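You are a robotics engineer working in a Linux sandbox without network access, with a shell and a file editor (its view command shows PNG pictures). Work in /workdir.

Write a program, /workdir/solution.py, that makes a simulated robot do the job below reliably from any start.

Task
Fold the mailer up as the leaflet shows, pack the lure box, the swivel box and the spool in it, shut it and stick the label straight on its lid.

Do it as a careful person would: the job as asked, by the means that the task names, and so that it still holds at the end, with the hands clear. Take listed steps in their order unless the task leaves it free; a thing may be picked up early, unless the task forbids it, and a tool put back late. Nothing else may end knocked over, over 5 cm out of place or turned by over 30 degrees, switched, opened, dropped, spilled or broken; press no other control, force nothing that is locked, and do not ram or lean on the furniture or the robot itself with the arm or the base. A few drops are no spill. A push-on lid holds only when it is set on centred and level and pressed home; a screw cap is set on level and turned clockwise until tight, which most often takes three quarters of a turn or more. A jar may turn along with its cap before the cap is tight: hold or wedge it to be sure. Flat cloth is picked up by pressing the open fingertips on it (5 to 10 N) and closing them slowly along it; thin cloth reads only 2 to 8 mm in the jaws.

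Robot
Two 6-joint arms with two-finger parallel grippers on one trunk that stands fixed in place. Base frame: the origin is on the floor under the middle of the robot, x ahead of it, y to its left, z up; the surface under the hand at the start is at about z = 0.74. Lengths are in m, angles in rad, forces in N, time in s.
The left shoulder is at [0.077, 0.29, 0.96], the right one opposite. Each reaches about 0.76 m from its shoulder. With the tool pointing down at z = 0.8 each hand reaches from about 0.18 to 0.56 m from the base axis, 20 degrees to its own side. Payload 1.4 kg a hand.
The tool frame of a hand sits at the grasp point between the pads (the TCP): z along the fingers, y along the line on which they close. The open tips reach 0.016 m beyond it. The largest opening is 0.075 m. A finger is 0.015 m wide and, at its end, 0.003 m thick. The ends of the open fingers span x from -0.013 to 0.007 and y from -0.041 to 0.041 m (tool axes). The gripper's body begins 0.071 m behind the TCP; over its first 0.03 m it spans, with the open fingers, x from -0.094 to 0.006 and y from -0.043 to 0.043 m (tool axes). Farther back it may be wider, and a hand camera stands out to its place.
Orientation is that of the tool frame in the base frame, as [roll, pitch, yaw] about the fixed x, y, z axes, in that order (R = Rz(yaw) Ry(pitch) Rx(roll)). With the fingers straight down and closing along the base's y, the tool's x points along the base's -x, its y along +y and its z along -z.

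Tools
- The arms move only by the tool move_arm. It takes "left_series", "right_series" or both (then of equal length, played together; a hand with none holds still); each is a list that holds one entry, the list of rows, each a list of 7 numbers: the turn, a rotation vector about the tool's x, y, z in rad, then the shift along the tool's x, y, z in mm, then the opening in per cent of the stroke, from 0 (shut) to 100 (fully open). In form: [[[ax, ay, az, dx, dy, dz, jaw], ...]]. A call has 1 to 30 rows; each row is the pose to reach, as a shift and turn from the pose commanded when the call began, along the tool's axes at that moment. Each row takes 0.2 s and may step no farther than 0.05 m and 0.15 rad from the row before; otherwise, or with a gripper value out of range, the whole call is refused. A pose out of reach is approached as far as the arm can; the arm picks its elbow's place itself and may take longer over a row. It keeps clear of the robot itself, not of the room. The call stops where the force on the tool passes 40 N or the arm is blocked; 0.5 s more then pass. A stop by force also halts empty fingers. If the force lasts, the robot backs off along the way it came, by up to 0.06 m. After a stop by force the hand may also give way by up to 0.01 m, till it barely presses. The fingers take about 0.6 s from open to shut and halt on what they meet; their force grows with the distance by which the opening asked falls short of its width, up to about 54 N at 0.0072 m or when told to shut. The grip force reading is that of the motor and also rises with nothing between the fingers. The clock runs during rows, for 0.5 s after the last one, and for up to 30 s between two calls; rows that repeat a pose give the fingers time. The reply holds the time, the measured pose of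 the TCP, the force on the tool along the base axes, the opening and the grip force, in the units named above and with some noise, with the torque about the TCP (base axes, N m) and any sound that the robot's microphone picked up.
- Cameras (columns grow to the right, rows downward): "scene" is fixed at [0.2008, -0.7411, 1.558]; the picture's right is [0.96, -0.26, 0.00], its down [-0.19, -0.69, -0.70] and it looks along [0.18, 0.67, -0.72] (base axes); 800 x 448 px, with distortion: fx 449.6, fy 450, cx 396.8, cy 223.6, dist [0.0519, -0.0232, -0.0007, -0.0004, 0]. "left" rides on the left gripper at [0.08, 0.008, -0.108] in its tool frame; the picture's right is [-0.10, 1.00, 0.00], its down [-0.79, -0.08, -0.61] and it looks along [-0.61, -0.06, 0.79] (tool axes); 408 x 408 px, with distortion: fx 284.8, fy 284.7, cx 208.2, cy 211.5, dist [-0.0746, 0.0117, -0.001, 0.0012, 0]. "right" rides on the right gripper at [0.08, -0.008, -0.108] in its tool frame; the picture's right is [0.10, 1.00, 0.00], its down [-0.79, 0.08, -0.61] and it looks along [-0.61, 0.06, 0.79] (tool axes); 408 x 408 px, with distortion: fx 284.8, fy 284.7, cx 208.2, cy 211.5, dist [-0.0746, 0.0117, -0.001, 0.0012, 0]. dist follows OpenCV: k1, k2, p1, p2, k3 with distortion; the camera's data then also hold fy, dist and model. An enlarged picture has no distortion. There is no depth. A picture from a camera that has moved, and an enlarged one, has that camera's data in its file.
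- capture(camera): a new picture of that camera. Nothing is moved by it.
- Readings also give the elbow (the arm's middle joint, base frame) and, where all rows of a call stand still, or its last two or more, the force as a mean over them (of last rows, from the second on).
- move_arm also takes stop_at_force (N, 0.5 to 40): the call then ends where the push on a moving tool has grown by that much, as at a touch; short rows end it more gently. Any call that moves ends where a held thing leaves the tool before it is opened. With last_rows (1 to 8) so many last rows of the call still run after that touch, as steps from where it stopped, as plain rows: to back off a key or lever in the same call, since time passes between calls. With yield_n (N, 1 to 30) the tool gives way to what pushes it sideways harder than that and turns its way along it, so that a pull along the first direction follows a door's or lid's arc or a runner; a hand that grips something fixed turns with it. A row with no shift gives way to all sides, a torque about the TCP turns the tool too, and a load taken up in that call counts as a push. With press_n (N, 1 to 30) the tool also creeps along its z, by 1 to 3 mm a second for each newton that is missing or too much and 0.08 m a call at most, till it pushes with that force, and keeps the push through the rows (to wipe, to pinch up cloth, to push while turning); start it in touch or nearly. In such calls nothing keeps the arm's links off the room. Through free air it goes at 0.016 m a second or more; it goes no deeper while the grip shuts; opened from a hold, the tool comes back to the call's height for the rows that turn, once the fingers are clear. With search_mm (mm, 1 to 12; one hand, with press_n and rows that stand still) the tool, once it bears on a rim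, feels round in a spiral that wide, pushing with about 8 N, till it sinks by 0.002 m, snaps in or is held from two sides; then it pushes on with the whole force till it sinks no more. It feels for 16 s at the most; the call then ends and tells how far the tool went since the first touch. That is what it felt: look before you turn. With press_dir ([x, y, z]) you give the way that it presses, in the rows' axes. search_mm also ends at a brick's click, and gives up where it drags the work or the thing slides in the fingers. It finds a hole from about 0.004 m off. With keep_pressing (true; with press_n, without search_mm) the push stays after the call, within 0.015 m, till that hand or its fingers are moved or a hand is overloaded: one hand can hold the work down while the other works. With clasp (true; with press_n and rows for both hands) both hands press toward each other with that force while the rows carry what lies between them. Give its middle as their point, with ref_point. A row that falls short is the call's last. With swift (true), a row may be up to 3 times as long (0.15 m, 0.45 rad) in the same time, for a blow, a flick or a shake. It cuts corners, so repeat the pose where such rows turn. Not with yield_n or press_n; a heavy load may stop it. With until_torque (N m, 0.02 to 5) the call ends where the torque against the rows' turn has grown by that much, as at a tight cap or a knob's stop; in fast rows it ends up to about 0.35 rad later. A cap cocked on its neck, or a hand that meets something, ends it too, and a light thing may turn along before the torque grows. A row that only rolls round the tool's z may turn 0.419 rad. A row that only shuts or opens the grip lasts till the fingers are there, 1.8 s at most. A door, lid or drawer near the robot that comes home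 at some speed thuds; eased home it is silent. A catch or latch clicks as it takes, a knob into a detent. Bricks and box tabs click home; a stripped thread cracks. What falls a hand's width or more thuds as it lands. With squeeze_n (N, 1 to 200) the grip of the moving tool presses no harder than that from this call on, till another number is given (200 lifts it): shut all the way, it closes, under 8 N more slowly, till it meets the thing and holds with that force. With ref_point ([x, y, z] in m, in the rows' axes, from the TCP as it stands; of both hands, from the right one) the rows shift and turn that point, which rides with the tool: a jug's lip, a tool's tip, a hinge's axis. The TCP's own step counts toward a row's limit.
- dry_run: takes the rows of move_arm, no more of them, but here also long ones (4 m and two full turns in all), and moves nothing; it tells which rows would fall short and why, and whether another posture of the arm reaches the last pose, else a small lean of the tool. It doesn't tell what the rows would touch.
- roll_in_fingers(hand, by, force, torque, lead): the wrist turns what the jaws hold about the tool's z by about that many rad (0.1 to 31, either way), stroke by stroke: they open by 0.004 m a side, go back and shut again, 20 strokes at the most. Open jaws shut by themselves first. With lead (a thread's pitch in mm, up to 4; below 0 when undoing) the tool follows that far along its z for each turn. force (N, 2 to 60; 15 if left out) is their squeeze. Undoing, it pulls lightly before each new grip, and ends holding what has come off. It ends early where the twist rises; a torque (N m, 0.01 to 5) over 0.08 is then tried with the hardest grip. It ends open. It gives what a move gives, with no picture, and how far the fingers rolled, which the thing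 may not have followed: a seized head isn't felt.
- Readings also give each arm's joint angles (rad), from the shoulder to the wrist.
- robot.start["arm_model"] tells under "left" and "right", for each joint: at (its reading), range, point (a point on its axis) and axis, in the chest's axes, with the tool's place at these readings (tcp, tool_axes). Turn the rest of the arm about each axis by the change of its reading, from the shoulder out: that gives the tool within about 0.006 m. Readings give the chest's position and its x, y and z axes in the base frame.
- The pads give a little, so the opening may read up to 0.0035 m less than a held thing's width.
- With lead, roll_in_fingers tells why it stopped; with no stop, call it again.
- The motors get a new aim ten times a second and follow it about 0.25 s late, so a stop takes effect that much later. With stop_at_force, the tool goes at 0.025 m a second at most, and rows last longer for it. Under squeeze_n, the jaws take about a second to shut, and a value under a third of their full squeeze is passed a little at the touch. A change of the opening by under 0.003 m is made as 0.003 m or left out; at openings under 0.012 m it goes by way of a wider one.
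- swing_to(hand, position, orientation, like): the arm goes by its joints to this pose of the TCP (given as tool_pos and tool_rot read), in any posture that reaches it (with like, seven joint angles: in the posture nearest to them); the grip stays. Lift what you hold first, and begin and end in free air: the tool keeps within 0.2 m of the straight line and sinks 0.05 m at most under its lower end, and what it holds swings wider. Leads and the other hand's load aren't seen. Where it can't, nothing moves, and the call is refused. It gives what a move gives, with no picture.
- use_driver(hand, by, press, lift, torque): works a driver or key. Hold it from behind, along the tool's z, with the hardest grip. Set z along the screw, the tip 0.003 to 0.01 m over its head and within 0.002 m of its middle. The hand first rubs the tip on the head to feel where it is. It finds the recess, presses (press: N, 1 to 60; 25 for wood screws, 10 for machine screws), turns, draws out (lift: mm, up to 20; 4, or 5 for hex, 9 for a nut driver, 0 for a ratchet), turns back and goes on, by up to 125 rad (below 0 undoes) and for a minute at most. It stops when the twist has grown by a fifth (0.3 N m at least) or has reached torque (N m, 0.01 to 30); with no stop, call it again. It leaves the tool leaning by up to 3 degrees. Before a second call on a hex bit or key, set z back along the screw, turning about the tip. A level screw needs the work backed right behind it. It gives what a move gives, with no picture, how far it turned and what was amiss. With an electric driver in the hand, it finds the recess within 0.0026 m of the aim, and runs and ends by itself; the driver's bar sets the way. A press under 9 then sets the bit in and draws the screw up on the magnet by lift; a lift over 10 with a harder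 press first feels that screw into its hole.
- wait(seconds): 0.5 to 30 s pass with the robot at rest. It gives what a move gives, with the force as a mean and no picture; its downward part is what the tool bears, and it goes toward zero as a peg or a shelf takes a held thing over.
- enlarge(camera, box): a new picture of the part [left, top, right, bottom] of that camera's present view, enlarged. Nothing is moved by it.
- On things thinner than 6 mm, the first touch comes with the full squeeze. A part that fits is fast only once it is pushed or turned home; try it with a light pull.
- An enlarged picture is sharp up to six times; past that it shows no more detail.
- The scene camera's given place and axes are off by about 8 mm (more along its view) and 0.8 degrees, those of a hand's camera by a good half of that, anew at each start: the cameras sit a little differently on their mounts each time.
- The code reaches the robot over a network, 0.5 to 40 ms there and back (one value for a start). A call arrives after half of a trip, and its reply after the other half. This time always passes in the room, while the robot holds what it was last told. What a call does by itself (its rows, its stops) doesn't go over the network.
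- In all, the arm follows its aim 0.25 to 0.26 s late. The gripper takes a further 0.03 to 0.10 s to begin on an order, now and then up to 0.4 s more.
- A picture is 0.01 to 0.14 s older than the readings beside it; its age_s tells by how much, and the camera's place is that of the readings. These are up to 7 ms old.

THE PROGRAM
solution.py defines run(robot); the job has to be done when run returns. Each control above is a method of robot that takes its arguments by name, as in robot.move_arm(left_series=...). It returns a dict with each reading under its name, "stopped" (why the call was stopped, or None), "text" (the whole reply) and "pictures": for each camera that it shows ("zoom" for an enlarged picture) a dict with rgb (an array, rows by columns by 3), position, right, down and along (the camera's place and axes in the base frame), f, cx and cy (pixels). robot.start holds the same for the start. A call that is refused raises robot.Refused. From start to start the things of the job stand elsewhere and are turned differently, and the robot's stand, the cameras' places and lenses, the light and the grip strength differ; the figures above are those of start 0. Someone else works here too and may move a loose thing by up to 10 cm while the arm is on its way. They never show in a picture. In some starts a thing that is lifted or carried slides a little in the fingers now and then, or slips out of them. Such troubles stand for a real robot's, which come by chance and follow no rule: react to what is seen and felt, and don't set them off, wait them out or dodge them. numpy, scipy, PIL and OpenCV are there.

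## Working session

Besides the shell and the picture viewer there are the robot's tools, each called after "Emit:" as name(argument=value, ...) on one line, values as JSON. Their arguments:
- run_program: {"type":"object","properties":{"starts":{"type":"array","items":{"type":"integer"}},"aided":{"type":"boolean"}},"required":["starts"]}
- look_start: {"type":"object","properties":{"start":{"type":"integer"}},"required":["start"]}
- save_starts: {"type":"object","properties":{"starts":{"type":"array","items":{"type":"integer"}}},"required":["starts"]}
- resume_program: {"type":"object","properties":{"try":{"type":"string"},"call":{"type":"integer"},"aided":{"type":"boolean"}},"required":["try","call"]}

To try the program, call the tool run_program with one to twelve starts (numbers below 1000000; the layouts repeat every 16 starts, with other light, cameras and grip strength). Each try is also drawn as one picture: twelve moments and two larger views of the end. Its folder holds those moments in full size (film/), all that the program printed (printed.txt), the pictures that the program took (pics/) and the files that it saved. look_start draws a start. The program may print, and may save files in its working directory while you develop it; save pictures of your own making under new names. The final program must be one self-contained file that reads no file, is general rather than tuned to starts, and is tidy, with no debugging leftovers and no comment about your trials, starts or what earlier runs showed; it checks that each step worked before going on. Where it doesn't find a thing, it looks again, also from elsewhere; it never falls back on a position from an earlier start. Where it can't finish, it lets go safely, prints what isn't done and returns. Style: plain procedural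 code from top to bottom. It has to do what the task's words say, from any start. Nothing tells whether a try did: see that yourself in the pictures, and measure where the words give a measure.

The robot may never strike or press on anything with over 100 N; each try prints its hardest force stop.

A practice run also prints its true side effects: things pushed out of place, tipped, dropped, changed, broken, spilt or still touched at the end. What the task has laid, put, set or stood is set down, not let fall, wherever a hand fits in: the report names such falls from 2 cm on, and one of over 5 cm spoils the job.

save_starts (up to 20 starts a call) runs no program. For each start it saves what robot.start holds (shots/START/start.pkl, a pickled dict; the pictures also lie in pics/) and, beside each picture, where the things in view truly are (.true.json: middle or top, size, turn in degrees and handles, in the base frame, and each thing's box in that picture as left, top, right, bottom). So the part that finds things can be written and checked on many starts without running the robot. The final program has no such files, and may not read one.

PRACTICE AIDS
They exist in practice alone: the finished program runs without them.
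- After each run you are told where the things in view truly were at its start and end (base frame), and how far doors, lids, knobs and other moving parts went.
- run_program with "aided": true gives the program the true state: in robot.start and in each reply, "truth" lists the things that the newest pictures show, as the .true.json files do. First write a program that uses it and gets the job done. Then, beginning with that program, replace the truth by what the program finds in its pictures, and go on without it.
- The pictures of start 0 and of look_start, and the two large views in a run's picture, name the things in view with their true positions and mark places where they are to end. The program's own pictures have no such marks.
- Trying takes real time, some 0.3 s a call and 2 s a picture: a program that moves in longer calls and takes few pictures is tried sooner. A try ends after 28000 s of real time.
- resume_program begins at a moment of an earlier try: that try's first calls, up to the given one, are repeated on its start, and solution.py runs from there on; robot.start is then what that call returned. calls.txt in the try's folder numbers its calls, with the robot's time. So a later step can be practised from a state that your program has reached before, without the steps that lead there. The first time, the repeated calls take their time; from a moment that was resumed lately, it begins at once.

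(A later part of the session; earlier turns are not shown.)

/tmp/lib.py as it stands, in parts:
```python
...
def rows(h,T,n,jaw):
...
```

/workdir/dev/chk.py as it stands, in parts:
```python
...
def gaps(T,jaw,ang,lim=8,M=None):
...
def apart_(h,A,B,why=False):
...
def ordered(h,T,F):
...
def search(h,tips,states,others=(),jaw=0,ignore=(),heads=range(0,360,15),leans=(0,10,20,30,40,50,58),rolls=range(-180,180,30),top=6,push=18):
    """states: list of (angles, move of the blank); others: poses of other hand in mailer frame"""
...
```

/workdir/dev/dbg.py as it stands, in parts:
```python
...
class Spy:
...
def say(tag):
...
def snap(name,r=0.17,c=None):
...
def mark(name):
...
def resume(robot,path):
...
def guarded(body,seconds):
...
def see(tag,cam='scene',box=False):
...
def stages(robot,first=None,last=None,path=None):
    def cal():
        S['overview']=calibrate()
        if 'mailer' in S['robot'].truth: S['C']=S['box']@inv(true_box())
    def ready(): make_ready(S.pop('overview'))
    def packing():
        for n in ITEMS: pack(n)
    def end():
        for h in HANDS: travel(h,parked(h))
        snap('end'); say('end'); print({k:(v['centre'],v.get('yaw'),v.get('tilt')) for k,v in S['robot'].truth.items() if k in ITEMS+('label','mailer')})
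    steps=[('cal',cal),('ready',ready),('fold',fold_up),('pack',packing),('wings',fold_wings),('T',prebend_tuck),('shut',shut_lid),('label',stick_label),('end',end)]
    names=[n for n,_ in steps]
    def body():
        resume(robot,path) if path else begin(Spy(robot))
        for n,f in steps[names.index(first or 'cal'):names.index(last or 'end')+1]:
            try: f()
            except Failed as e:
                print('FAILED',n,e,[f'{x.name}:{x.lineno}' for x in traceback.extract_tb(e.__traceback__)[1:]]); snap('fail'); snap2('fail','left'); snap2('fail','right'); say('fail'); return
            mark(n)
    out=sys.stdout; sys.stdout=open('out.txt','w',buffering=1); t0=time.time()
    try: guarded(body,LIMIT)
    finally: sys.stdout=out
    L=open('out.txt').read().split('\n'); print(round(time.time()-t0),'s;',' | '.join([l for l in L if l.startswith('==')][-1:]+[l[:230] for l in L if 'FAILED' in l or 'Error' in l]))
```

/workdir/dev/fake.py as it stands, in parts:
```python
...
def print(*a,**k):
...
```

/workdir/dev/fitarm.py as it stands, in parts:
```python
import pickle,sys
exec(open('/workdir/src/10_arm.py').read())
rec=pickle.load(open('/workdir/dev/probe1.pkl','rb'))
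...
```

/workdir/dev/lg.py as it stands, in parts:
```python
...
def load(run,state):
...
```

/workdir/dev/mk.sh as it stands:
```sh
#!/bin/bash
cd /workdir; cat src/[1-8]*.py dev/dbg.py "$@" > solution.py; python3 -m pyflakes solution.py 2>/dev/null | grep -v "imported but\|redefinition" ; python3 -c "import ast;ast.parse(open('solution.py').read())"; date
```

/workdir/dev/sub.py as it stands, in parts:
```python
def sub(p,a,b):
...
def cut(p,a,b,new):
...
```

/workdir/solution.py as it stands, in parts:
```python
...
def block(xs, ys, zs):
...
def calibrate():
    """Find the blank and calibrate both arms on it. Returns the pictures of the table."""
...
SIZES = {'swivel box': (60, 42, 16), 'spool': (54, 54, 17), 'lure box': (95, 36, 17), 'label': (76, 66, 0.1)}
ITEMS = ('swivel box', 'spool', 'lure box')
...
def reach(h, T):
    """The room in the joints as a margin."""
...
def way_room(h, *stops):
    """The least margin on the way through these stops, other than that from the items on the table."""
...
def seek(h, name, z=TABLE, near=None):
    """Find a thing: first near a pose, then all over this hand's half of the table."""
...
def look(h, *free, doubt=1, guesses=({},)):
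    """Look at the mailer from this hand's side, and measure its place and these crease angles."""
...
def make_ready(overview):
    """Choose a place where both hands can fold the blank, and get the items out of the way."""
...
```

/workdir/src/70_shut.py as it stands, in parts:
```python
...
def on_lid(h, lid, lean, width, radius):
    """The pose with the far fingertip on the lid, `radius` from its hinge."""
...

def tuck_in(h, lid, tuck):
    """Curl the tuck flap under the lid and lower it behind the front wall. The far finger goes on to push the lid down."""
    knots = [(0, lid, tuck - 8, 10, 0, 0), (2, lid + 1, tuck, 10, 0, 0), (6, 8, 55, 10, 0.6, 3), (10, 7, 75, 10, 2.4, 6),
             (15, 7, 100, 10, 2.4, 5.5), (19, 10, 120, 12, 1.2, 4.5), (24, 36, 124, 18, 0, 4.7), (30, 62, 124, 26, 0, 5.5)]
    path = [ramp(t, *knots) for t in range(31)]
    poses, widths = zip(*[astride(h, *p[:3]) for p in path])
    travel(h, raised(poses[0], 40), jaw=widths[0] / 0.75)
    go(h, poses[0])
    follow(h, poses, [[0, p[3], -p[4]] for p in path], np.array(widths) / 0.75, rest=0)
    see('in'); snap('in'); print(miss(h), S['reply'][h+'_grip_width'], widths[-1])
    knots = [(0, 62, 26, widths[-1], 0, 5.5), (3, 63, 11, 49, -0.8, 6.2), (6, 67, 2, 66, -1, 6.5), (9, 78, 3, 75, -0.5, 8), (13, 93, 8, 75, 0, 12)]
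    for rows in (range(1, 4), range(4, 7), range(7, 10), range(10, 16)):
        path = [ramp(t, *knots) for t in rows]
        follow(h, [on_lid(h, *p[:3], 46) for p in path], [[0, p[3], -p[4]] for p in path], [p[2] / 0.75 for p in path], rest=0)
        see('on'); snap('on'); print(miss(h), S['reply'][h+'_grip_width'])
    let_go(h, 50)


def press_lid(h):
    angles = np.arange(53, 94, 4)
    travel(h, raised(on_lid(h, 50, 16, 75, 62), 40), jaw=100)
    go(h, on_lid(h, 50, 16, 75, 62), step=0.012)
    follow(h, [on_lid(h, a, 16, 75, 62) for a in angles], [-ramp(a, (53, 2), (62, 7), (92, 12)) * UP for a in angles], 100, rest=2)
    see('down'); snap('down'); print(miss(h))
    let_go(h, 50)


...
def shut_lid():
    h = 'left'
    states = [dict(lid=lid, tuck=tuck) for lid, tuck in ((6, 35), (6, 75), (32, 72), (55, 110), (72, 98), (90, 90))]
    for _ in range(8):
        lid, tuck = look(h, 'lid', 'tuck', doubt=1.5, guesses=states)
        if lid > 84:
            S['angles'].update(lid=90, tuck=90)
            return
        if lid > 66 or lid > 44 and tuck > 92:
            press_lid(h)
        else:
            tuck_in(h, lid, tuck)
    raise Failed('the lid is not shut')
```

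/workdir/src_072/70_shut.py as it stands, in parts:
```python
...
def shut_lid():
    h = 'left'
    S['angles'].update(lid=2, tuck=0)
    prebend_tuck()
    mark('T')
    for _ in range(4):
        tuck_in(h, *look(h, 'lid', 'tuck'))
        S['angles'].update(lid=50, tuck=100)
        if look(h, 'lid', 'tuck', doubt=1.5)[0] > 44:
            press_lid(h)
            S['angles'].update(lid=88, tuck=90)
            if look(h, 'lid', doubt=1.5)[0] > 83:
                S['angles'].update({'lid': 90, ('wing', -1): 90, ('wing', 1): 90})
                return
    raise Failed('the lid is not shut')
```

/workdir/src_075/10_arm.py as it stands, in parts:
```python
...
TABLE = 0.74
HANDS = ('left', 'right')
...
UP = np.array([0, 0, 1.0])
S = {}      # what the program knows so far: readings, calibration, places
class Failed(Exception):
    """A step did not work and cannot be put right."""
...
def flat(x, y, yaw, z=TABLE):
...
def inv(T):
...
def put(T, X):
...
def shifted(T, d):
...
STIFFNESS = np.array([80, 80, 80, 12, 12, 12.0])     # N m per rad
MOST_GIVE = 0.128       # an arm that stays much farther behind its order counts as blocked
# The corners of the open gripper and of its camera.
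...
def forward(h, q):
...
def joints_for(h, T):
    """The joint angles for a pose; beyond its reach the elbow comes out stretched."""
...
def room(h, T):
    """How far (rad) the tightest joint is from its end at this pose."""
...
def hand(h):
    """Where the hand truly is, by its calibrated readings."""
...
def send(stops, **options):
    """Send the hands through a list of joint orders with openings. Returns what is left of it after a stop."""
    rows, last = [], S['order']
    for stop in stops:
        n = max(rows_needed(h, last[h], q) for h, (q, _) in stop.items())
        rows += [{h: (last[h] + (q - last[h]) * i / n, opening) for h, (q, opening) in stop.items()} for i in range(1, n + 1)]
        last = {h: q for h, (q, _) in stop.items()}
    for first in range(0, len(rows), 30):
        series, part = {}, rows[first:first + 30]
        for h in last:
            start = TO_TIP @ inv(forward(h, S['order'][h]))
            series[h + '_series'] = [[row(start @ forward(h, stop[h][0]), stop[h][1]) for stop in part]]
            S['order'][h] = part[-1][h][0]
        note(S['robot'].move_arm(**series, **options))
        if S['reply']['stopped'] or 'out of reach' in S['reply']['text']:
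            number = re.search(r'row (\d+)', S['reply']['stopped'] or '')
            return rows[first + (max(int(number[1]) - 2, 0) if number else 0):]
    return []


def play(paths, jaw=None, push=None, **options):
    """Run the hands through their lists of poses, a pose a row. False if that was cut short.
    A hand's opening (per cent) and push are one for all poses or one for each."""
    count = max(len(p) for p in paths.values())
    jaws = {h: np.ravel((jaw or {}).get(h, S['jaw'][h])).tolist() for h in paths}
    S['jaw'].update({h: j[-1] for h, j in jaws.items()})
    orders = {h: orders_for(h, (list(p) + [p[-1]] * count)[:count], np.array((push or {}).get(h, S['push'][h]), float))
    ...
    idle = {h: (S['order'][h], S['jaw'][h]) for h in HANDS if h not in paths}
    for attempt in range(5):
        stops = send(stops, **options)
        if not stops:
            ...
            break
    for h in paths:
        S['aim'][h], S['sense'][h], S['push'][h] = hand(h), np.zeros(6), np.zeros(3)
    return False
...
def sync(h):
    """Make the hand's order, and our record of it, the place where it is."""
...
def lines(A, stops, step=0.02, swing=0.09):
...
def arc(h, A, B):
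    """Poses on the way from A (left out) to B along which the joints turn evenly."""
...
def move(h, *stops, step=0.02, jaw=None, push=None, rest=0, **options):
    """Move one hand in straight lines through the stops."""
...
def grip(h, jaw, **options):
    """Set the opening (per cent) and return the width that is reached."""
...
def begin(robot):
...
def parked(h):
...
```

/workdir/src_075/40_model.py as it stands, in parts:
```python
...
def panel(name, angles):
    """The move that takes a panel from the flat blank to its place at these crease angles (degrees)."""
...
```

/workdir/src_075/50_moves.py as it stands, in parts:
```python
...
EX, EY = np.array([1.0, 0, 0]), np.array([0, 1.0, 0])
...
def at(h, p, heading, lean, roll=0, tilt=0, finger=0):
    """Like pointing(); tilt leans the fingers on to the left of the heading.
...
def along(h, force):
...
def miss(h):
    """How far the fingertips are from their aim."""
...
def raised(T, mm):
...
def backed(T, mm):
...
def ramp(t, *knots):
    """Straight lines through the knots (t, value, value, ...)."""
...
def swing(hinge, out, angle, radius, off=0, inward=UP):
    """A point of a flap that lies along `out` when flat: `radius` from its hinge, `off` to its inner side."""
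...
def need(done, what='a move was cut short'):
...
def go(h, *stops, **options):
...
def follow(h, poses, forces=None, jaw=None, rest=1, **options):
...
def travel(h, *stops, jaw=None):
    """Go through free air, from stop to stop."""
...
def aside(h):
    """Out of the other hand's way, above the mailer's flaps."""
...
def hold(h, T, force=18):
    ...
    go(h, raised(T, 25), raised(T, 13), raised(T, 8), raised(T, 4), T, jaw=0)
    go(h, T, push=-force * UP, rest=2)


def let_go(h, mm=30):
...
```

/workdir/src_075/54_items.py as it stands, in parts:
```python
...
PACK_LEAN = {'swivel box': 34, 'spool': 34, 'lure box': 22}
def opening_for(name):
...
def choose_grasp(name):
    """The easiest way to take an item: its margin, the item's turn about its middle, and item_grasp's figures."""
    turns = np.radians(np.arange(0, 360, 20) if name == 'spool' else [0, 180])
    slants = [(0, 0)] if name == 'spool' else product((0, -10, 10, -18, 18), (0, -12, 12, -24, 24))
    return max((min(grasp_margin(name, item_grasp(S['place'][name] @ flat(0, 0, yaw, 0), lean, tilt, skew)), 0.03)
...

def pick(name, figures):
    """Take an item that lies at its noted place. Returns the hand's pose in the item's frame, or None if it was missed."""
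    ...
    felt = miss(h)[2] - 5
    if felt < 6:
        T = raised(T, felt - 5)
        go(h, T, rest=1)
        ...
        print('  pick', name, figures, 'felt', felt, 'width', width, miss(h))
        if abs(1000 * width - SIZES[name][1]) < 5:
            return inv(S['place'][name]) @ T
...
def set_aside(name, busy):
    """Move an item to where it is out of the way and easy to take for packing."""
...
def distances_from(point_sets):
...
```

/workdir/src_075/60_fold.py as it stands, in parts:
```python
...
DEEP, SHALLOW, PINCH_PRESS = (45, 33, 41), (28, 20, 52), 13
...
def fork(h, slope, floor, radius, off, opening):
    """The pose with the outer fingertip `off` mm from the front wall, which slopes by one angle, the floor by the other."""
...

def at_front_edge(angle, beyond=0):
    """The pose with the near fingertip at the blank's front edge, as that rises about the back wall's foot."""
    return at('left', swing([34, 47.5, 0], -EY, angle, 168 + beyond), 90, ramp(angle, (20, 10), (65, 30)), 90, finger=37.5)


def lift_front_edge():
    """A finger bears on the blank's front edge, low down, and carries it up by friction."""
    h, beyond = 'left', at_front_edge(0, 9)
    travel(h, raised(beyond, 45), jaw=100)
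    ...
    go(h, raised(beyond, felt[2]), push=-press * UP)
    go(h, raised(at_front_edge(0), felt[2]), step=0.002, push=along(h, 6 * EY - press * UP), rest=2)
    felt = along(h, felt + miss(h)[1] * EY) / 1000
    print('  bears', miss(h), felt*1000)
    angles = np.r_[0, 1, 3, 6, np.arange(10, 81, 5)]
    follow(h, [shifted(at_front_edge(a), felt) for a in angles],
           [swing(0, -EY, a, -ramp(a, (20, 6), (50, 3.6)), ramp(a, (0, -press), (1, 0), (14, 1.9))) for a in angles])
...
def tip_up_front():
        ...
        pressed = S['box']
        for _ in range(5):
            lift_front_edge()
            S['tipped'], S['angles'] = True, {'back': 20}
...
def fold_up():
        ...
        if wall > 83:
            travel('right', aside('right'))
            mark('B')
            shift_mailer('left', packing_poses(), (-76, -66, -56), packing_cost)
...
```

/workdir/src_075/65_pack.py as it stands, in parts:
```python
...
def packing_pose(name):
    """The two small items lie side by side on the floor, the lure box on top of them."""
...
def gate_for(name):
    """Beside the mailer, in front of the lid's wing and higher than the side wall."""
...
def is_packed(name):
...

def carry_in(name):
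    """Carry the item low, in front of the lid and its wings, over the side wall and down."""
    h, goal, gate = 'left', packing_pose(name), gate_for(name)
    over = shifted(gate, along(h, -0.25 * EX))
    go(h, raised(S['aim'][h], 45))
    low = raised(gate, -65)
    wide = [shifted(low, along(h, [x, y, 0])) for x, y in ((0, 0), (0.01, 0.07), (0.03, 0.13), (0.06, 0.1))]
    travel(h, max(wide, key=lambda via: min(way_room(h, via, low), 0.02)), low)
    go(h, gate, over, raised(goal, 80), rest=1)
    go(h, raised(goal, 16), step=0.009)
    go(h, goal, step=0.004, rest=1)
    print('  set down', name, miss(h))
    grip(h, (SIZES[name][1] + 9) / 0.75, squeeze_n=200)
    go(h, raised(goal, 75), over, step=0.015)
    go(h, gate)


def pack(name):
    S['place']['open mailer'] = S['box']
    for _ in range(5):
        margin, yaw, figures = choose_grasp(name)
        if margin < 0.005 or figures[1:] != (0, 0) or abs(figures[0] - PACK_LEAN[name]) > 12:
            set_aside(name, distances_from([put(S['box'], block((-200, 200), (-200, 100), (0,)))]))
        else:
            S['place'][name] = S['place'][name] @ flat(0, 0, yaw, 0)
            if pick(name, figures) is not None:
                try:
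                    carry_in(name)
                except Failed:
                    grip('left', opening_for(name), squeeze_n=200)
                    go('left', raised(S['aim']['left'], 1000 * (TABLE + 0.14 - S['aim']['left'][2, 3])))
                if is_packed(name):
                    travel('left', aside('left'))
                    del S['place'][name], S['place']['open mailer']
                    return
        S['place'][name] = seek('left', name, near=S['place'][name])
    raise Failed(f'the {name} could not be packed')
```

Emit:
resume_program(try="075_start31", call=334, aided=true)

```text
start 31: the program ran to its end; ended at 771 s after 62 calls; force stops 0; side effects: none; picture: runs/079_start31/film.png
truly, at the start (base frame, m): mailer middle [0.375, -0.062, 0.741], turned -99.0 degrees; lure box middle [0.56, 0.316, 0.748], turned 125.0 degrees; mailer inside top [0.379, -0.063, 0.743], turned -99.0 degrees; swivel box middle [0.45, 0.324, 0.748], turned 16.0 degrees; spool middle [0.543, 0.095, 0.748], turned 102.0 degrees; label middle [0.34, -0.455, 0.815], turned -110.0 degrees; mailer right front ear middle [0.277, -0.159, 0.741], turned to -0.0 degrees (shut 90.0, open 0.0); mailer front wall middle [0.293, -0.049, 0.741], turned to -0.0 degrees (shut 90.0, open 0.0); mailer left front ear middle [0.311, 0.06, 0.741], turned to -0.0 degrees (shut 90.0, open 0.0); mailer left wall top middle [0.402, 0.106, 0.741], turned to 0.0 degrees (shut 90.0, open 0.0); mailer left inner wall middle [0.408, 0.144, 0.741], turned to 0.0 degrees (shut 90.0, open 0.0); mailer right outer wall middle [0.355, -0.19, 0.741], turned to -0.0 degrees (shut 90.0, open 0.0); mailer left outer wall middle [0.396, 0.066, 0.741], turned to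 -0.0 degrees (shut 90.0, open 0.0); mailer right wall top middle [0.349, -0.23, 0.741], turned to 0.0 degrees (shut 90.0, open 0.0); mailer right inner wall middle [0.343, -0.268, 0.741], turned to 0.0 degrees (shut 90.0, open 0.0); mailer right back ear middle [0.439, -0.184, 0.741], turned to 0.0 degrees (shut 90.0, open 0.0)
truly, at the end (base frame, m): mailer middle [0.488, 0.0, 0.741], turned -64.0 degrees; label middle [0.495, -0.014, 0.814], turned -64.0 degrees; mailer left wall top middle [0.449, 0.082, 0.815], turned to 82.3 degrees (shut 90.0, open 0.0); mailer right wall top middle [0.527, -0.081, 0.815], turned to 90.3 degrees (shut 90.0, open 0.0); mailer right front ear middle [0.503, -0.093, 0.777], turned to 89.4 degrees (shut 90.0, open 0.0); mailer left lid wing middle [0.456, 0.076, 0.786], turned to 89.2 degrees (shut 90.0, open 0.0); mailer left front ear middle [0.425, 0.07, 0.777], turned to 89.4 degrees (shut 90.0, open 0.0); mailer right outer wall middle [0.529, -0.084, 0.778], turned to 89.6 degrees (shut 90.0, open 0.0); mailer left outer wall middle [0.448, 0.084, 0.778], turned to 89.7 degrees (shut 90.0, open 0.0); mailer left inner wall middle [0.451, 0.078, 0.78], turned to 97.0 degrees (shut 90.0, open 0.0); mailer right inner wall middle [0.525, -0.078, 0.779], turned to 89.1 degrees (shut 90.0, open 0.0); mailer right lid wing middle [0.526, -0.073, 0.786], turned to 89.2 degrees (shut 90.0, open 0.0); label feeder middle [0.387, -0.472, 0.777], turned -110.0 degrees; mailer lid middle [0.488, 0.0, 0.812], turned to 91.5 degrees (shut 90.0, open 0.0); mailer front wall middle [0.445, -0.021, 0.778], turned to 89.3 degrees (shut 90.0, open 0.0); mailer tuck flap middle [0.448, -0.019, 0.777], turned to 88.1 degrees (shut 90.0, open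 0.0)
truly, parts that move: mailer right front ear turns from 90 (shut) to 0 (open) degrees: -0 at the start, -0 to 89.4 on the way, 89.4 at the end; mailer front wall turns from 90 (shut) to 0 (open) degrees: -0 at the start, -0 to 89.5 on the way, 89.3 at the end; mailer left front ear turns from 90 (shut) to 0 (open) degrees: -0 at the start, -0 to 89.4 on the way, 89.4 at the end; mailer left wall top turns from 90 (shut) to 0 (open) degrees: 0 at the start, 0 to 82.7 on the way, 82.3 at the end; mailer left inner wall turns from 90 (shut) to 0 (open) degrees: 0 at the start, 0 to 97 on the way, 97 at the end; mailer right outer wall turns from 90 (shut) to 0 (open) degrees: -0 at the start, -0 to 89.6 on the way, 89.6 at the end; mailer left outer wall turns from 90 (shut) to 0 (open) degrees: -0 at the start, -0 to 89.7 on the way, 89.7 at the end; mailer right wall top turns from 90 (shut) to 0 (open) degrees: 0 at the start, 0 to 90.9 on the way, 90.3 at the end
  [336] look l 1.00 M(474,-15,-65) err(-0,-3,-0.3) Lid=6/5 Tuck=39/40
[341] in: M(485,-3,741,y-64,t0) F=90 Lid=50 Tuck=130 lW=89 rW=89
[0.7 1.1 3.8] 0.0437 44
[343] on: M(485,-3,741,y-64,t0) F=90 Lid=69 Tuck=123 lW=89 rW=89
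[ 1.4  1.6 -3.1] 0.0437
[345] on: M(485,-3,741,y-64,t0) F=90 Lid=69 Tuck=114 lW=89 rW=89
[1.1 4.5 4.7] 0.0483
[347] on: M(487,-1,741,y-64,t0) F=89 Lid=92 Tuck=88 lW=89 rW=89
[ 1.7  9.1 -3.2] 0.075
[351] free: M(487,-1,741,y-64,t0) F=89 Lid=92 Tuck=88 lW=89 rW~=89
== shut 351 684
  [353] look l 1.00 M(477,-14,-66) err(-1,-2,0.1) Lid=131/92 Tuck=90/88
  ! 357 None ['every row is in reach']
  label (12, 35) 4.5 0.0002 [-2.3 -0.6  1.4]
  twisted [ 0.4 -1.1 -0.7]
== L 367 709
  [371] look l 0.98 M(476,-15,-66) err(-1,-0,0.1) 
  held label [-9.  -2.7] [ 3.2 -5.2 -3.7] 1.0
  laid [-3.3 -0.9  0.2]
== D 374 724
  [395] look l 0.98 M(478,-13,-66) err(-1,-2,0.2) 
  label at (array([12.9, -0.2, 75. ]), np.float64(-0.329475705872424))
== label 395 771
```

```bash
cd /workdir && ls runs/079_start31/s*; python3 dev/mont.py v/a.png 2 700 runs/079_start31/s396_end.png runs/079_start31/s371_held.jpg runs/079_start31/look395.jpg runs/079_start31/s36*_pinch.jpg
```

```text
runs/079_start31/s348_on.png
runs/079_start31/s362_pinch.jpg
runs/079_start31/s365_twisted.jpg
runs/079_start31/s371_held.jpg
runs/079_start31/s396_end.png
runs/079_start31/solution.py
runs/079_start31/state_D.pkl
runs/079_start31/state_L.pkl
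runs/079_start31/state_label.pkl
runs/079_start31/state_shut.pkl
```

View /workdir/v/a.png

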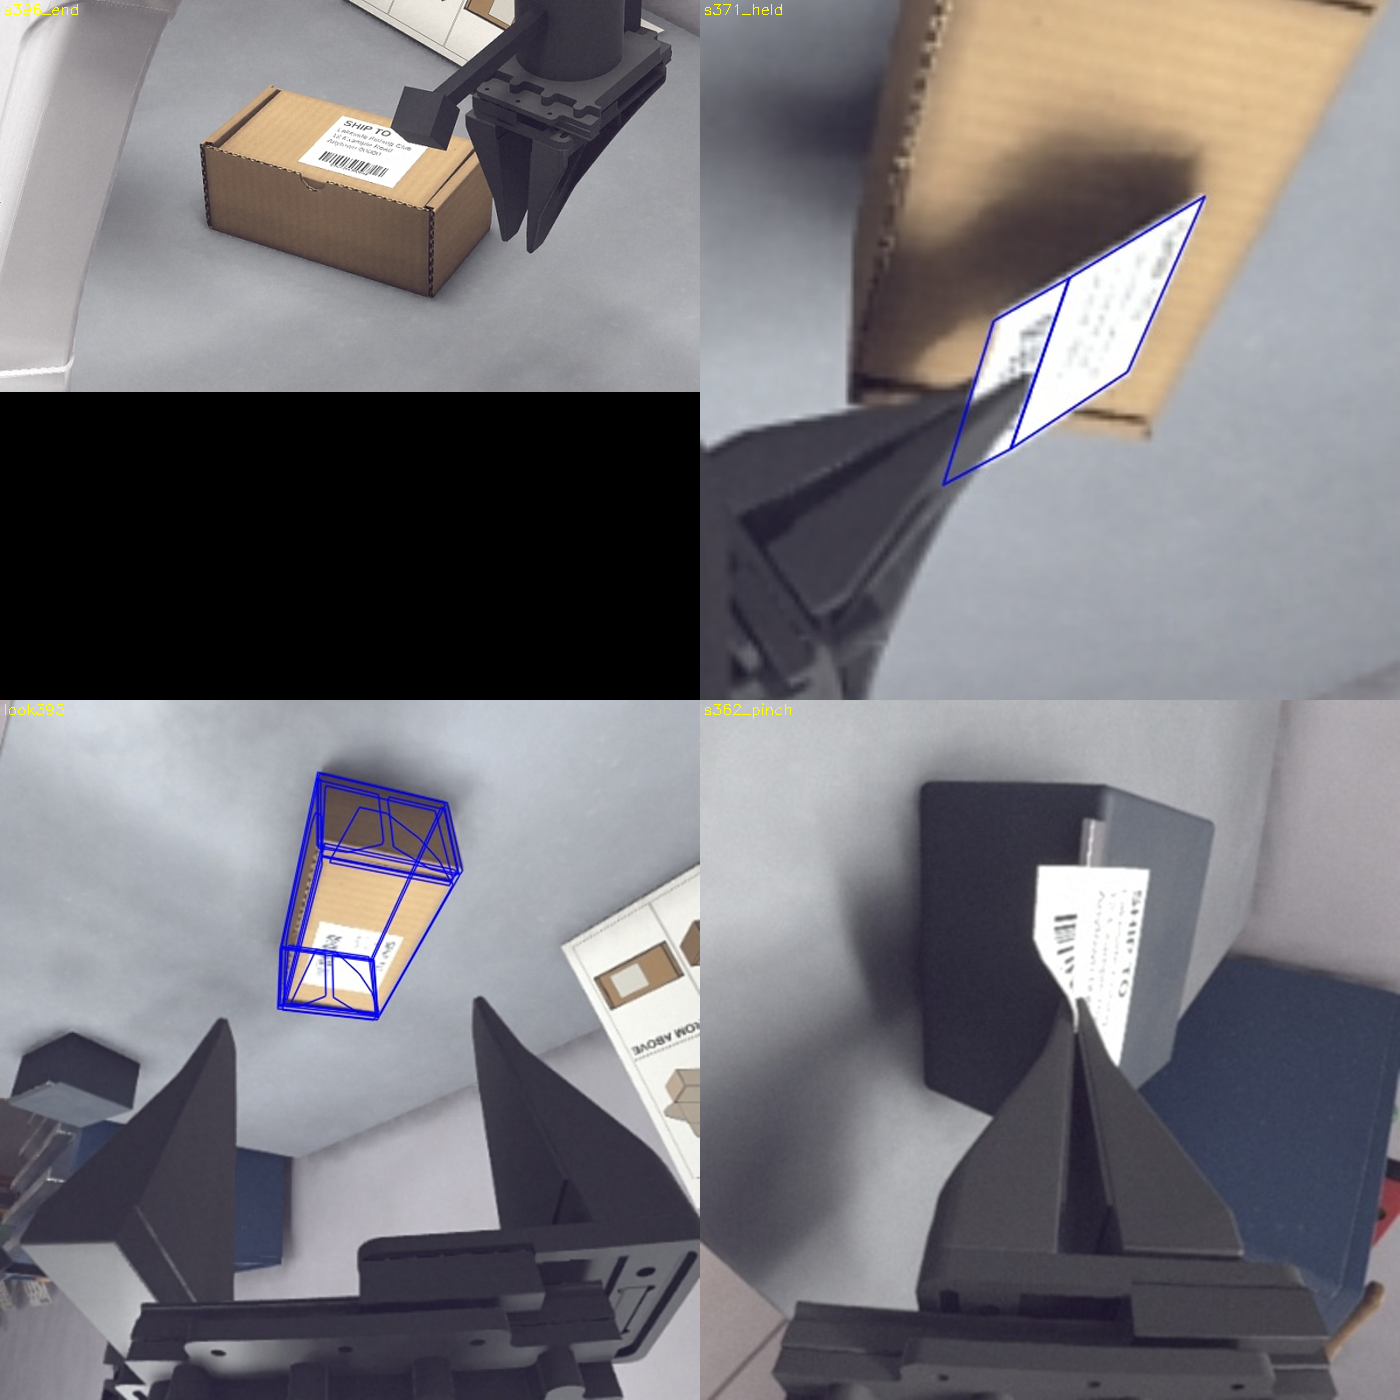

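```bash
cd /workdir && for k in 17 18 19 20 21 23 25 27 28 29 30 31; do echo "== $k: $(sed -n '/== slid/,/== V/p' runs/075_start$k/out.txt | grep -E 'bears|look l' | sed -E 's/ +bears \[([^]]*)\].*/b[\1]/; s/.*look l [0-9.]+ M\(([^)]*)\).* B=([0-9-]+)\/.*/(\1)B\2/' | tr -s ' ' | tr '\n' ' ' | cut -c1-420)"; done; python3 - <<'EOF'
import pickle
L={e['n']:e for e in pickle.load(open('/workdir/runs/075_start17/log.pkl','rb'))}
print(L[242]['r']['text'][:900])
EOF
```

```text
== 17: b[1. 2.1 0. ] (405,-30,-108)B1 b[-0. 4. 0.9] (406,-27,-110)B33 
== 18: b[1.8 3.7 4. ] (449,91,-98)B33 
== 19: b[-2. 4.6 2.6] (416,69,-104)B33 
== 20: 
== 21: b[0. 1. 0.9] (441,-36,-97)B2 b[0.5 3.4 1.2] (441,-34,-98)B34 
== 23: b[-0.2 5.1 3. ] (392,50,-112)B0 b[0.2 3.6 2.4] (393,51,-112)B0 b[0.3 3. 2.1] (395,52,-113)B1 b[-1. 3.8 2.5] (395,54,-114)B33 
== 25: b[-1.8 2.7 1.5] (470,57,-89)B1 b[0.4 3.1 1.6] (472,61,-90)B33 
== 27: 
== 28: b[0.5 0.3 0.1] (450,77,-96)B-0 b[1. 4.1 1.3] (451,78,-97)B-0 b[-0.1 3.8 1.4] (452,79,-98)B-0 b[0.6 4.7 1.3] (454,80,-98)B-0 b[-0.4 3.8 1. ] (455,81,-99)B0 b[0.9 1.4 0.6] (458,83,-99)B0 b[0.6 3.6 1.4] (458,83,-100)B0 b[-0.2 4.4 1.5] (459,84,-100)B0 b[0. 4.4 1.3] (461,86,-101)B8 b[-1.8 8.9 2.2] (462,88,-101)B33 
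== 29: b[-0.2 3.1 1.5] (431,21,-102)B1 b[-1.4 3.2 1.1] (432,22,-103)B1 b[-0.5 3.1 1.4] (434,24,-104)B1 b[-0.9 3.8 1.1] (434,26,-105)B33 
== 30: b[0.1 1.5 0.2] (409,-106,-101)B1 b[-0.9 3.1 0.6] (410,-104,-102)B34 
== 31: b[ 1.6 -0.2 0.7] (448,-27,-99)B1 b[1.1 1.4 1.1] (448,-24,-100)B33 
time: 467.4
left_tool_pos: [0.3709, 0.0303, 0.7981]
left_tool_rot: [-3.133, 0.557, 1.281]
left_contact_force: [-0.7, 3.2, 16.3]
left_mean force: [0.08, 3.41, 16.67]
left_wrist_torque: [-0.31, -0.07, -0.09]
left_grip_width: 0.0023
left_grip_force: 54.5
left_joint angles: [0.595, 0.614, 0.0, 1.785, 0.565, 1.038, -1.22]
left_elbow: [0.2031, 0.203, 1.176]
right_tool_pos: [0.3666, -0.1148, 0.7814]
right_tool_rot: [-3.136, 0.522, 2.871]
right_contact_force: [0.1, -0.3, -0.3]
right_mean force: [-0.31, 0.03, 0.23]
right_wrist_torque: [-0.01, -0.01, 0.02]
right_grip_width: 0.0299
right_grip_force: 0.0
right_joint angles: [0.644, 0.435, 0.0, 2.183, 0.19, 1.981, 0.846]
right_elbow: [0.1651, -0.2209, 1.1991]
right hand out of reach, approached as far as the arm can: row 1 (row 1: the arm can't take that pose from this posture; short by 0.0 m and 0.052 rad)
right joints allow a turn about the tool's 
```

```bash
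cd /workdir && cat > /tmp/t.py <<'EOF'
exec(open('/workdir/dev/chk.py').read())
ST=[(426,52,-100),(402,-37,-106),(452,95,-92),(414,60,-100),(458,68,-94),(438,-37,-100),(470,60,-92),(476,68,-92),(451,84,-94),(445,-29,-98)]
def lift(x,angle,lean=10): return at('left', swing([x, 47.5, 0], -EY, angle, 168), 90, ramp(angle, (20, lean), (65, 30)), 90, finger=37.5)
def giv(h,T,F):
    q=joints_for(h,T); tip=T[:3,3]; lev=np.array([forward(h,q+1e-4*e)[:3,3]-tip for e in np.eye(6)])/1e-4
    return 1000*np.linalg.norm((lev@F/STIFFNESS)@lev)
for hx,hd,ln,lx in ((42,173,41,34),(30,173,41,28),(25,173,41,23),(30,165,35,28),(30,150,35,28),(30,180,33,28)):
    out=[]
    for x,y,yaw in ST:
        S['box']=flat(x/1000,y/1000,np.radians(yaw)); H=at('right',[hx,102,2],hd,ln)
        F=along('right',[0,-3.5,-18]); O=ordered('right',H,F)
        ap=min(min(apart_('right',A,B) for A in (H,O) for B in (lift(lx,a),ordered('left',lift(lx,a),along('left',swing(0,-EY,a,-7,1.9))))) for a in (0,20,40,60,80))
        ap2=min(apart_('right',A,fork('left',34,34,r,-22,80)) for A in (H,O) for r in (94,41)) if S.setdefault('pinch',{'left':DEEP}) else 0
        out.append(f"{giv('right',H,-18*UP):.0f}/{giv('right',H,F):.0f} a{ap*1000:.0f},{ap2*1000:.0f} r{np.degrees(room('right',H)):.0f}")
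    print(hx,hd,ln,lx,' | '.join(out))
    S['box']=flat(.43,.02,-np.pi/2); print('   ',[gaps(at('right',[hx,102,2],hd,ln),0,{'back':a},10,S['box']@inv(panel('back',{'back':a}))) for a in (80,)])
EOF
python3 /tmp/t.py
```

```text
42 173 41 34 130/152 a30,128 r57 | 109/133 a-6,130 r57 | 142/163 a30,123 r23 | 130/152 a30,129 r60 | 138/159 a28,120 r31 | 114/138 a-14,108 r54 | 137/159 a26,104 r21 | 140/161 a27,104 r13 | 140/161 a31,126 r31 | 116/140 a-13,101 r54
    [{'back': 'f+1:-2'}]
30 173 41 28 133/155 a19,120 r55 | 112/135 a-17,121 r58 | 145/165 a16,116 r19 | 133/154 a19,120 r58 | 141/162 a16,113 r28 | 117/140 a-24,102 r55 | 140/161 a14,97 r17 | 143/163 a14,96 r8 | 143/164 a18,117 r27 | 119/142 a-23,95 r54
    [{'floor': 'body:10', 'back': 'f+1:-2'}]
25 173 41 23 135/156 a12,116 r54 | 113/137 a-24,118 r58 | 146/166 a9,113 r17 | 134/156 a11,117 r57 | 142/163 a10,110 r26 | 118/141 a-31,99 r55 | 141/162 a8,94 r15 | 144/164 a8,92 r5 | 144/165 a11,114 r26 | 120/143 a-30,92 r54
    [{'back': 'f+1:-3'}]
30 165 35 28 131/153 a8,101 r51 | 111/135 a-20,104 r67 | 142/163 a-1,99 r13 | 130/152 a10,102 r54 | 139/161 a-0,100 r24 | 117/141 a-29,94 r60 | 139/160 a-3,90 r13 | 141/162 a-3,86 r2 | 140/162 a1,99 r23 | 119/144 a-28,88 r54
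    [{'floor': 'body:6', 'front': 'body:8', 'back': 'f+1:-3', 'front_ear+1': 'body:6', 'outer+1': 'cam:-3', 'top+1': 'cam:-3', 'inner+1': 'cam:-3'}]
30 150 35 28 137/160 a-4,87 r56 | 118/143 a-18,89 r68 | 151/173 a-15,84 r26 | 136/159 a-3,88 r59 | 147/170 a-15,84 r34 | 125/151 a-27,85 r66 | 148/171 a-19,84 r27 | 150/173 a-19,84 r20 | 148/171 a-12,84 r33 | 128/154 a-26,85 r61
    [{'floor': 'body:-4', 'front': 'body:-4', 'back': 'f+1:-2', 'front_ear+1': 'brk:-1', 'outer+1': 'cam:-20', 'top+1': 'cam:-15', 'inner+1': 'cam:-11'}]
30 180 33 28 119/139 a6,111 r39 | 99/122 a-29,115 r62 | 5771005/23021145 a8,94 r-12 | 118/139 a7,111 r43 | 108834/411392 a10,83 r-12 | 105/127 a-38,86 r48 | 6712075/27110026 a3,73 r-12 | 16238519/66467810 a3,80 r-12 | 201605/767246 a11,93 r-12 | 107/129 a-38,79 r41
    [{'back': 'f-1:-3'}]
```

```bash
cd /workdir && cat > /tmp/p3.py <<'EOF'
exec(open('dev/sub.py').read())
# ---- 1 shortfalls
f='src/10_arm.py'
sub(f,"MOST_GIVE = 0.128","MOST_GIVE = 0.122")
sub(f,'''Returns what is left of it after a stop."""''','''If that ends early, returns what is left."""''')
cut(f,"        if S['reply']['stopped'] or 'out of reach'","def play",'''        if S['reply']['stopped']:
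            number = re.search(r'row (\\d+)', S['reply']['stopped'])
            return rows[first + (max(int(number[1]) - 2, 0) if number else 0):]
        number = re.search(r'out of reach.*?row (\\d+)', S['reply']['text'])
        if number:
            return rows[first + int(number[1]):]
    return None


''')
cut(f,"    for attempt in range(5):\n        stops = send","    for h in paths:\n        S['aim'][h], S['sense']",'''    jolts = 0
    for attempt in range(8):
        stops = send(stops, **options)
        if stops is None:
            return True
        cause, short = S['reply']['stopped'] or '', re.search(r'short by ([\\d.]+) m and ([\\d.]+) rad', S['reply']['text'])
        for h in HANDS:     # an early end takes both hands' orders back
            sync(h)
        if idle:
            send([idle] * 2)
        # A row that is nearly reached, a jolt, or card that brushed past open fingers is no reason to give up.
        if not cause and short and float(short[1]) < 0.03 and float(short[2]) < 0.15:
            if not stops:
                return True
            stops = stops[min(attempt, 2, len(stops) - 1):]
        elif 'force' in cause and jolts < 2:
            jolts += 1
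        elif 'left the tool' not in cause or not all(j for h, (_, j) in {**idle, **stops[0]}.items() if h + ' hand' in cause):
            break
''')
# ---- 5 hold
f='src/50_moves.py'
sub(f,"    go(h, T, push=-force * UP, rest=2)\n","    need(any(move(h, T, push=-share * force * UP, rest=2) for share in (1, 0.8, 0.6)))\n")
# ---- 4 picking
f='src/54_items.py'
sub(f,"product((0, -10, 10, -18, 18), (0, -12, 12, -24, 24))","product((0, -10, 10), (0, -12, 12, -22, 22, -32, 32))")
sub(f,"    if felt < 6:\n","    _, tilt, skew = np.abs(np.radians(figures))\n    if felt < 6 + 35 * np.sin(tilt):\n")
sub(f,"        if abs(1000 * width - SIZES[name][1]) < 5:","        if SIZES[name][1] - 5 < 1000 * width < SIZES[name][1] / np.cos(skew) + 12 * np.tan(skew) + 5:")
sub(f,"def pick(",'''def release(name):
    """Open the fingers a little, and no farther than there is room for."""
    opening = SIZES[name][1] + 9
    width = 1000 * grip('left', opening / 0.75, squeeze_n=200)
    if width < opening - 2.5:
        grip('left', max(width - 2, SIZES[name][1] + 2) / 0.75)


def pick(''')
# ---- 2, 3 packing
f='src/65_pack.py'
cut(f,"def carry_in",None,'''def carry_in(name):
    """Carry the item low, in front of the lid and its wings, over the side wall and down. Failing that, put it back."""
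    h, goal, gate, taken = 'left', packing_pose(name), gate_for(name), S['aim']['left']
    lifted, low, over = raised(taken, 45), raised(gate, -65), shifted(gate, along(h, -0.25 * EX))
    wide = [shifted(low, along(h, [x, y, 0])) for x, y in ((0, 0), (0.01, 0.07), (0.03, 0.13), (0.06, 0.1))]
    if move(h, lifted):
        via = max(wide, key=lambda via: min(way_room(h, via, low), 0.02))
        way = (arc(h, lifted, via) + arc(h, via, low) + lines(low, [low, low, gate, over] + [raised(goal, 80)] * 3)
               + lines(raised(goal, 80), [raised(goal, 16)] * 2, 0.009) + lines(raised(goal, 16), [goal, goal], 0.004))
        play({h: way})
        print('  set down', name, miss(h))
        here = hand(h)[:3, 3]
        if np.linalg.norm(here - goal[:3, 3]) < 0.02:
            release(name)
            go(h, raised(goal, 75), over, step=0.015)
            go(h, gate)
            return
        play({h: way[np.argmin([np.linalg.norm(T[:3, 3] - here) for T in way])::-1] + [lifted]})
    if 1000 * S['reply']['left_grip_width'] > SIZES[name][1] - 8:
        move(h, raised(taken, -5), step=0.008, rest=1)
        grip(h, opening_for(name), squeeze_n=200)
    go(h, raised(taken, 60), jaw=opening_for(name), squeeze_n=200)


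def pack(name):
    look('left', doubt=1.5)
    S['place']['open mailer'] = S['box']
    for _ in range(7):
        margin, yaw, figures = choose_grasp(name)
        if margin < 0.005 or figures[1:] != (0, 0) or abs(figures[0] - PACK_LEAN[name]) > 12:
            set_aside(name, distances_from([put(S['box'], block((-200, 200), (-200, 100), (0,)))]))
        else:
            S['place'][name] = S['place'][name] @ flat(0, 0, yaw, 0)
            if pick(name, figures) is not None:
                carry_in(name)
                if is_packed(name):
                    del S['place'][name], S['place']['open mailer']
                    return
        S['place'][name] = seek('left', name, near=S['place'][name])
    raise Failed(f'the {name} could not be packed')
''')
f='src/60_fold.py'
sub(f,"            travel('right', aside('right'))\n            mark('B')","            travel('right', aside('right'), parked('right'))\n            mark('B')")
# ---- 6 front edge
sub(f,"def at_front_edge(angle, beyond=0):","def at_front_edge(angle, beyond=0, lean=10):")
sub(f,"ramp(angle, (20, 10), (65, 30)), 90, finger=37.5)","ramp(angle, (20, lean), (65, 30)), 90, finger=37.5)")
sub(f,"def lift_front_edge():","def lift_front_edge(lean):")
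sub(f,"'left', at_front_edge(0, 9)","'left', at_front_edge(0, 9, lean)")
sub(f,"raised(at_front_edge(0), felt[2])","raised(at_front_edge(0, 0, lean), felt[2])")
sub(f,"[shifted(at_front_edge(a), felt) for a in angles]","[shifted(at_front_edge(a, 0, lean), felt) for a in angles]")
sub(f,"print('  bears', miss(h), felt*1000)","print('  bears', lean, miss(h), felt*1000)")
sub(f,"        for _ in range(5):\n            lift_front_edge()","        for lean in ((2, -5, 16)[int(S['robot'].start['left_tool_pos'][0] * 1e4) % 3], 10, 10, 2, 10, 10):\n            lift_front_edge(lean)")
# ---- 7 tuck
f='src/70_shut.py'
cut(f,"def tuck_in","def press_lid",'''def tuck_in(h, lid, tuck):
    """Curl the tuck flap under the lid, lower it behind the front wall, and push the lid down after it."""
    held = min(lid, 36)
    knots = [(0, lid, tuck - 8, 10, 0, 0), (2, lid + 1, tuck, 10, 0, 0), (6, max(lid, 8), max(tuck + 8, 55), 10, 0.6, 3),
             (10, max(lid - 6, 7), max(tuck + 18, 75), 10, 2.4, 6), (15, max(held, 7), 100, 10, 2.4, 5.5),
             (19, max(held, 10), 120, 12, 1.2, 4.5), (24, 36, 124, 18, 0, 4.7), (30, 62, 124, 26, 0, 5.5)]
    path = [ramp(t, *knots) for t in range(31)]
    poses, widths = zip(*[astride(h, *p[:3]) for p in path])
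    travel(h, raised(poses[0], 40), jaw=widths[0] / 0.75)
    go(h, poses[0])
    follow(h, poses, [[0, p[3], -p[4]] for p in path], np.array(widths) / 0.75, rest=0)
    see('in'); print(miss(h), S['reply'][h+'_grip_width'])
    # The near finger stays on the tuck flap till the lid is so level that the far one no longer slides down it.
    knots = [(0, 62, 26, widths[-1], 0, 5.5), (4, 72, 12, 44, -0.5, 9), (6, 74, 10, 44, -0.5, 9), (10, 84, 0, 47, -0.5, 10),
             (12, 84, 0, 48, -0.5, 10), (15, 88, 0, 75, 0, 11), (17, 93, 4, 75, 0, 12)]
    path = [ramp(t, *knots) for t in range(1, 20)]
    follow(h, [on_lid(h, *p[:3], 48) for p in path], [[0, p[3], -p[4]] for p in path], [p[2] / 0.75 for p in path], rest=0)
    see('down'); print(miss(h))
    let_go(h, 50)


''')
sub(f,"    for _ in range(8):\n        lid, tuck = look","    for _ in range(4):\n        lid, tuck = look")
sub(f,"((6, 35), (6, 75), (32, 72), (55, 110), (72, 98), (90, 90))","((6, 35), (25, 70), (50, 56), (55, 110), (72, 98), (90, 90))")
sub(f,"        if lid > 66 or lid > 44 and tuck > 92:","        if lid > 44 and lid + tuck > 145:")
EOF
python3 /tmp/p3.py; cat > src/80_main.py <<'EOF'


# ---------------------------------------------------------------- the job

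def pack_items():
    for name in ITEMS:
        pack(name)
    travel('left', aside('left'))


def retire():
    """Stop pressing, open the fingers, and draw both hands back."""
    for h in HANDS:
        move(h, S['aim'][h], push=np.zeros(3), rest=1)
    for h in HANDS:
        grip(h, max(S['jaw'][h], 45), squeeze_n=200)
        if S['aim'][h][2, 3] < TABLE + 0.15:
            move(h, raised(backed(S['aim'][h], 55), 30))
        play({h: arc(h, S['aim'][h], parked(h))})


def run(robot):
    steps = [('find the things and make room', lambda: make_ready(calibrate())), ('fold the mailer up', fold_up),
             ('pack the lure box, the swivel box and the spool', pack_items), ("fold the lid's wings", fold_wings),
             ('bend the tuck flap', prebend_tuck), ('shut the lid', shut_lid), ('stick the label on', stick_label)]
    begin(robot)
    for done, (name, step) in enumerate(steps):
        try:
            step()
        except (Failed, robot.Refused) as cause:
            print(f'Gave up: {cause}. Not done: ' + '; '.join(name for name, _ in steps[done:]) + '.')
            break
    try:
        retire()
    except robot.Refused as cause:
        print(f'The hands could not be drawn back: {cause}')
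EOF
python3 - <<'EOF'
exec(open('/workdir/dev/sub.py').read())
sub('dev/dbg.py',"""    def packing():
        for n in ITEMS: pack(n)
""","")
sub('dev/dbg.py',"('pack',packing)","('pack',pack_items)")
sub('dev/dbg.py',"        for h in HANDS: travel(h,parked(h))\n","        retire()\n")
sub('dev/dbg.py',"say('fail'); return","say('fail'); retire(); return")
EOF
cat > dev/e41.py <<'EOF'
S['mute']=('lfe','lbe','lO','lT','lI','rfe','rbe','rO','rT','rI','B')
def run(robot):
    def body():
        global astride
        resume(robot,'/workdir/runs/075_start31/state_T.pkl'); h='left'
        lid,tuck=look(h,'lid','tuck',doubt=1.5)
        A=astride
        def astride(h,l,t,lean):
            T,w=A(h,l,t,lean); return raised(T,9*(t>90)),w+4*(t>90)
        tuck_in(h,lid,tuck); astride=A
        try: shut_lid()
        finally: see('end'); snap('end')
    guarded(body,330)
EOF
sed -i 's/    for _ in range(4):\n        lid/XX/' src/70_shut.py; dev/mk.sh dev/e41.py; sed -i 's/^    for _ in range(4):$/    for _ in range(2):/' solution.py; grep -n "range(2):" solution.py; python3 -c "exec(open('/workdir/solution.py').read())"; (dev/fk.sh "1 2 3 4 5 6 7" "8 9 10 11 12 13 14 15" > /tmp/fk.out 2>&1 &)
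```

```text
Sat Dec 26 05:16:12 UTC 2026
1857:    for _ in range(2):
```

Emit:
resume_program(try="075_start31", call=334, aided=true)

```text
start 31: the program ran to its end; ended at 728 s after 35 calls; force stops 0; side effects: none; picture: runs/080_start31/film.png
truly, at the start (base frame, m): mailer middle [0.375, -0.062, 0.741], turned -99.0 degrees; lure box middle [0.56, 0.316, 0.748], turned 125.0 degrees; mailer inside top [0.379, -0.063, 0.743], turned -99.0 degrees; swivel box middle [0.45, 0.324, 0.748], turned 16.0 degrees; spool middle [0.543, 0.095, 0.748], turned 102.0 degrees; label middle [0.34, -0.455, 0.815], turned -110.0 degrees; mailer right front ear middle [0.277, -0.159, 0.741], turned to -0.0 degrees (shut 90.0, open 0.0); mailer front wall middle [0.293, -0.049, 0.741], turned to -0.0 degrees (shut 90.0, open 0.0); mailer left front ear middle [0.311, 0.06, 0.741], turned to -0.0 degrees (shut 90.0, open 0.0); mailer left wall top middle [0.402, 0.106, 0.741], turned to 0.0 degrees (shut 90.0, open 0.0); mailer left inner wall middle [0.408, 0.144, 0.741], turned to 0.0 degrees (shut 90.0, open 0.0); mailer right outer wall middle [0.355, -0.19, 0.741], turned to -0.0 degrees (shut 90.0, open 0.0); mailer left outer wall middle [0.396, 0.066, 0.741], turned to -0.0 degrees (shut 90.0, open 0.0); mailer right wall top middle [0.349, -0.23, 0.741], turned to 0.0 degrees (shut 90.0, open 0.0); mailer right inner wall middle [0.343, -0.268, 0.741], turned to 0.0 degrees (shut 90.0, open 0.0); mailer right back ear middle [0.439, -0.184, 0.741], turned to 0.0 degrees (shut 90.0, open 0.0)
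truly, at the end (base frame, m): mailer middle [0.562, 0.011, 0.741], turned -82.0 degrees; lure box middle [0.561, 0.01, 0.768], turned 102.0 degrees; swivel box middle [0.56, 0.051, 0.751], turned 8.0 degrees; label middle [0.34, -0.455, 0.815], turned -110.0 degrees; mailer tuck flap middle [0.5, 0.002, 0.861], turned to 40.5 degrees (shut 90.0, open 0.0); mailer lid middle [0.57, 0.012, 0.84], turned to 55.3 degrees (shut 90.0, open 0.0); mailer front wall middle [0.516, 0.005, 0.778], turned to 90.9 degrees (shut 90.0, open 0.0); mailer left lid wing middle [0.546, 0.092, 0.817], turned to 88.7 degrees (shut 90.0, open 0.0); mailer left wall top middle [0.55, 0.1, 0.815], turned to 82.0 degrees (shut 90.0, open 0.0); mailer right lid wing middle [0.568, -0.072, 0.817], turned to 88.7 degrees (shut 90.0, open 0.0); mailer left outer wall middle [0.55, 0.104, 0.778], turned to 89.7 degrees (shut 90.0, open 0.0); mailer right wall top middle [0.574, -0.078, 0.815], turned to 89.7 degrees (shut 90.0, open 0.0); mailer back wall middle [0.609, 0.017, 0.778], turned to 91.0 degrees (shut 90.0, open 0.0); mailer right front ear middle [0.548, -0.082, 0.776], turned to 89.4 degrees (shut 90.0, open 0.0); mailer right outer wall middle [0.575, -0.082, 0.778], turned to 89.6 degrees (shut 90.0, open 0.0); label feeder middle [0.387, -0.472, 0.777], turned -110.0 degrees
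truly, parts that move: mailer right front ear turns from 90 (shut) to 0 (open) degrees: -0 at the start, -0 to 89.4 on the way, 89.4 at the end; mailer front wall turns from 90 (shut) to 0 (open) degrees: -0 at the start, -0 to 91.1 on the way, 90.9 at the end; mailer left front ear turns from 90 (shut) to 0 (open) degrees: -0 at the start, -0 to -0 on the way, -0 at the end; mailer left wall top turns from 90 (shut) to 0 (open) degrees: 0 at the start, 0 to 82.7 on the way, 82 at the end; mailer left inner wall turns from 90 (shut) to 0 (open) degrees: 0 at the start, 0 to 96.8 on the way, 96.8 at the end; mailer right outer wall turns from 90 (shut) to 0 (open) degrees: -0 at the start, -0 to 89.6 on the way, 89.6 at the end; mailer left outer wall turns from 90 (shut) to 0 (open) degrees: -0 at the start, -0 to 89.7 on the way, 89.7 at the end; mailer right wall top turns from 90 (shut) to 0 (open) degrees: 0 at the start, 0 to 90.9 on the way, 89.7 at the end
  [336] look l 1.00 M(474,-15,-65) err(-1,-3,-0.3) Lid=6/5 Tuck=39/40
[341] in: M(498,7,741,y-66,t0) F=90 Lid=78 Tuck=64 lW=89 rW=89
[  8.  -13.7 -17.1] 0.0481
[343] down: M(503,9,741,y-67,t0) F=91 Lid=87 Tuck=38 lW=89 rW=89
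[ 5.9 -0.1  1.9]
  [347] look l 0.97 M(494,-12,-67) err(-1,-1,0.8) Lid=55/54 Tuck=44/43
[352] in: M(529,14,741,y-75,t0) F=91 Lid=86 Tuck=47 lW=89 rW=89
[ 14.3  -7.3 -16.4] 0.0449
[354] down: M(534,15,741,y-76,t0) F=91 Lid=87 Tuck=36 lW=89 rW=89
[11.1  5.8  1.5]
  [358] look l 0.97 M(522,-3,-77) err(2,0,0.5) Lid=56/56 Tuck=43/39
[363] in: M(557,16,741,y-83,t0) F=91 Lid=86 Tuck=46 lW=89 rW=89
[ 11.9 -10.3 -17.9] 0.0453
[365] down: M(562,16,741,y-83,t0) F=91 Lid=87 Tuck=36 lW=89 rW=89
[8.8 4.3 1.5]
[368] end: M(562,11,741,y-82,t0) F=91 Lid=55 Tuck=40 lW=89 rW=89
Traceback (most recent call last):
  File "solution.py", line 2087, in guarded
    try: body()
         ~~~~^^
  File "solution.py", line 2176, in body
    try: shut_lid()
         ~~~~~~~~^^
  File "solution.py", line 1866, in shut_lid
    raise Failed('the lid is not shut')
<run_path>.Failed: the lid is not shut
```

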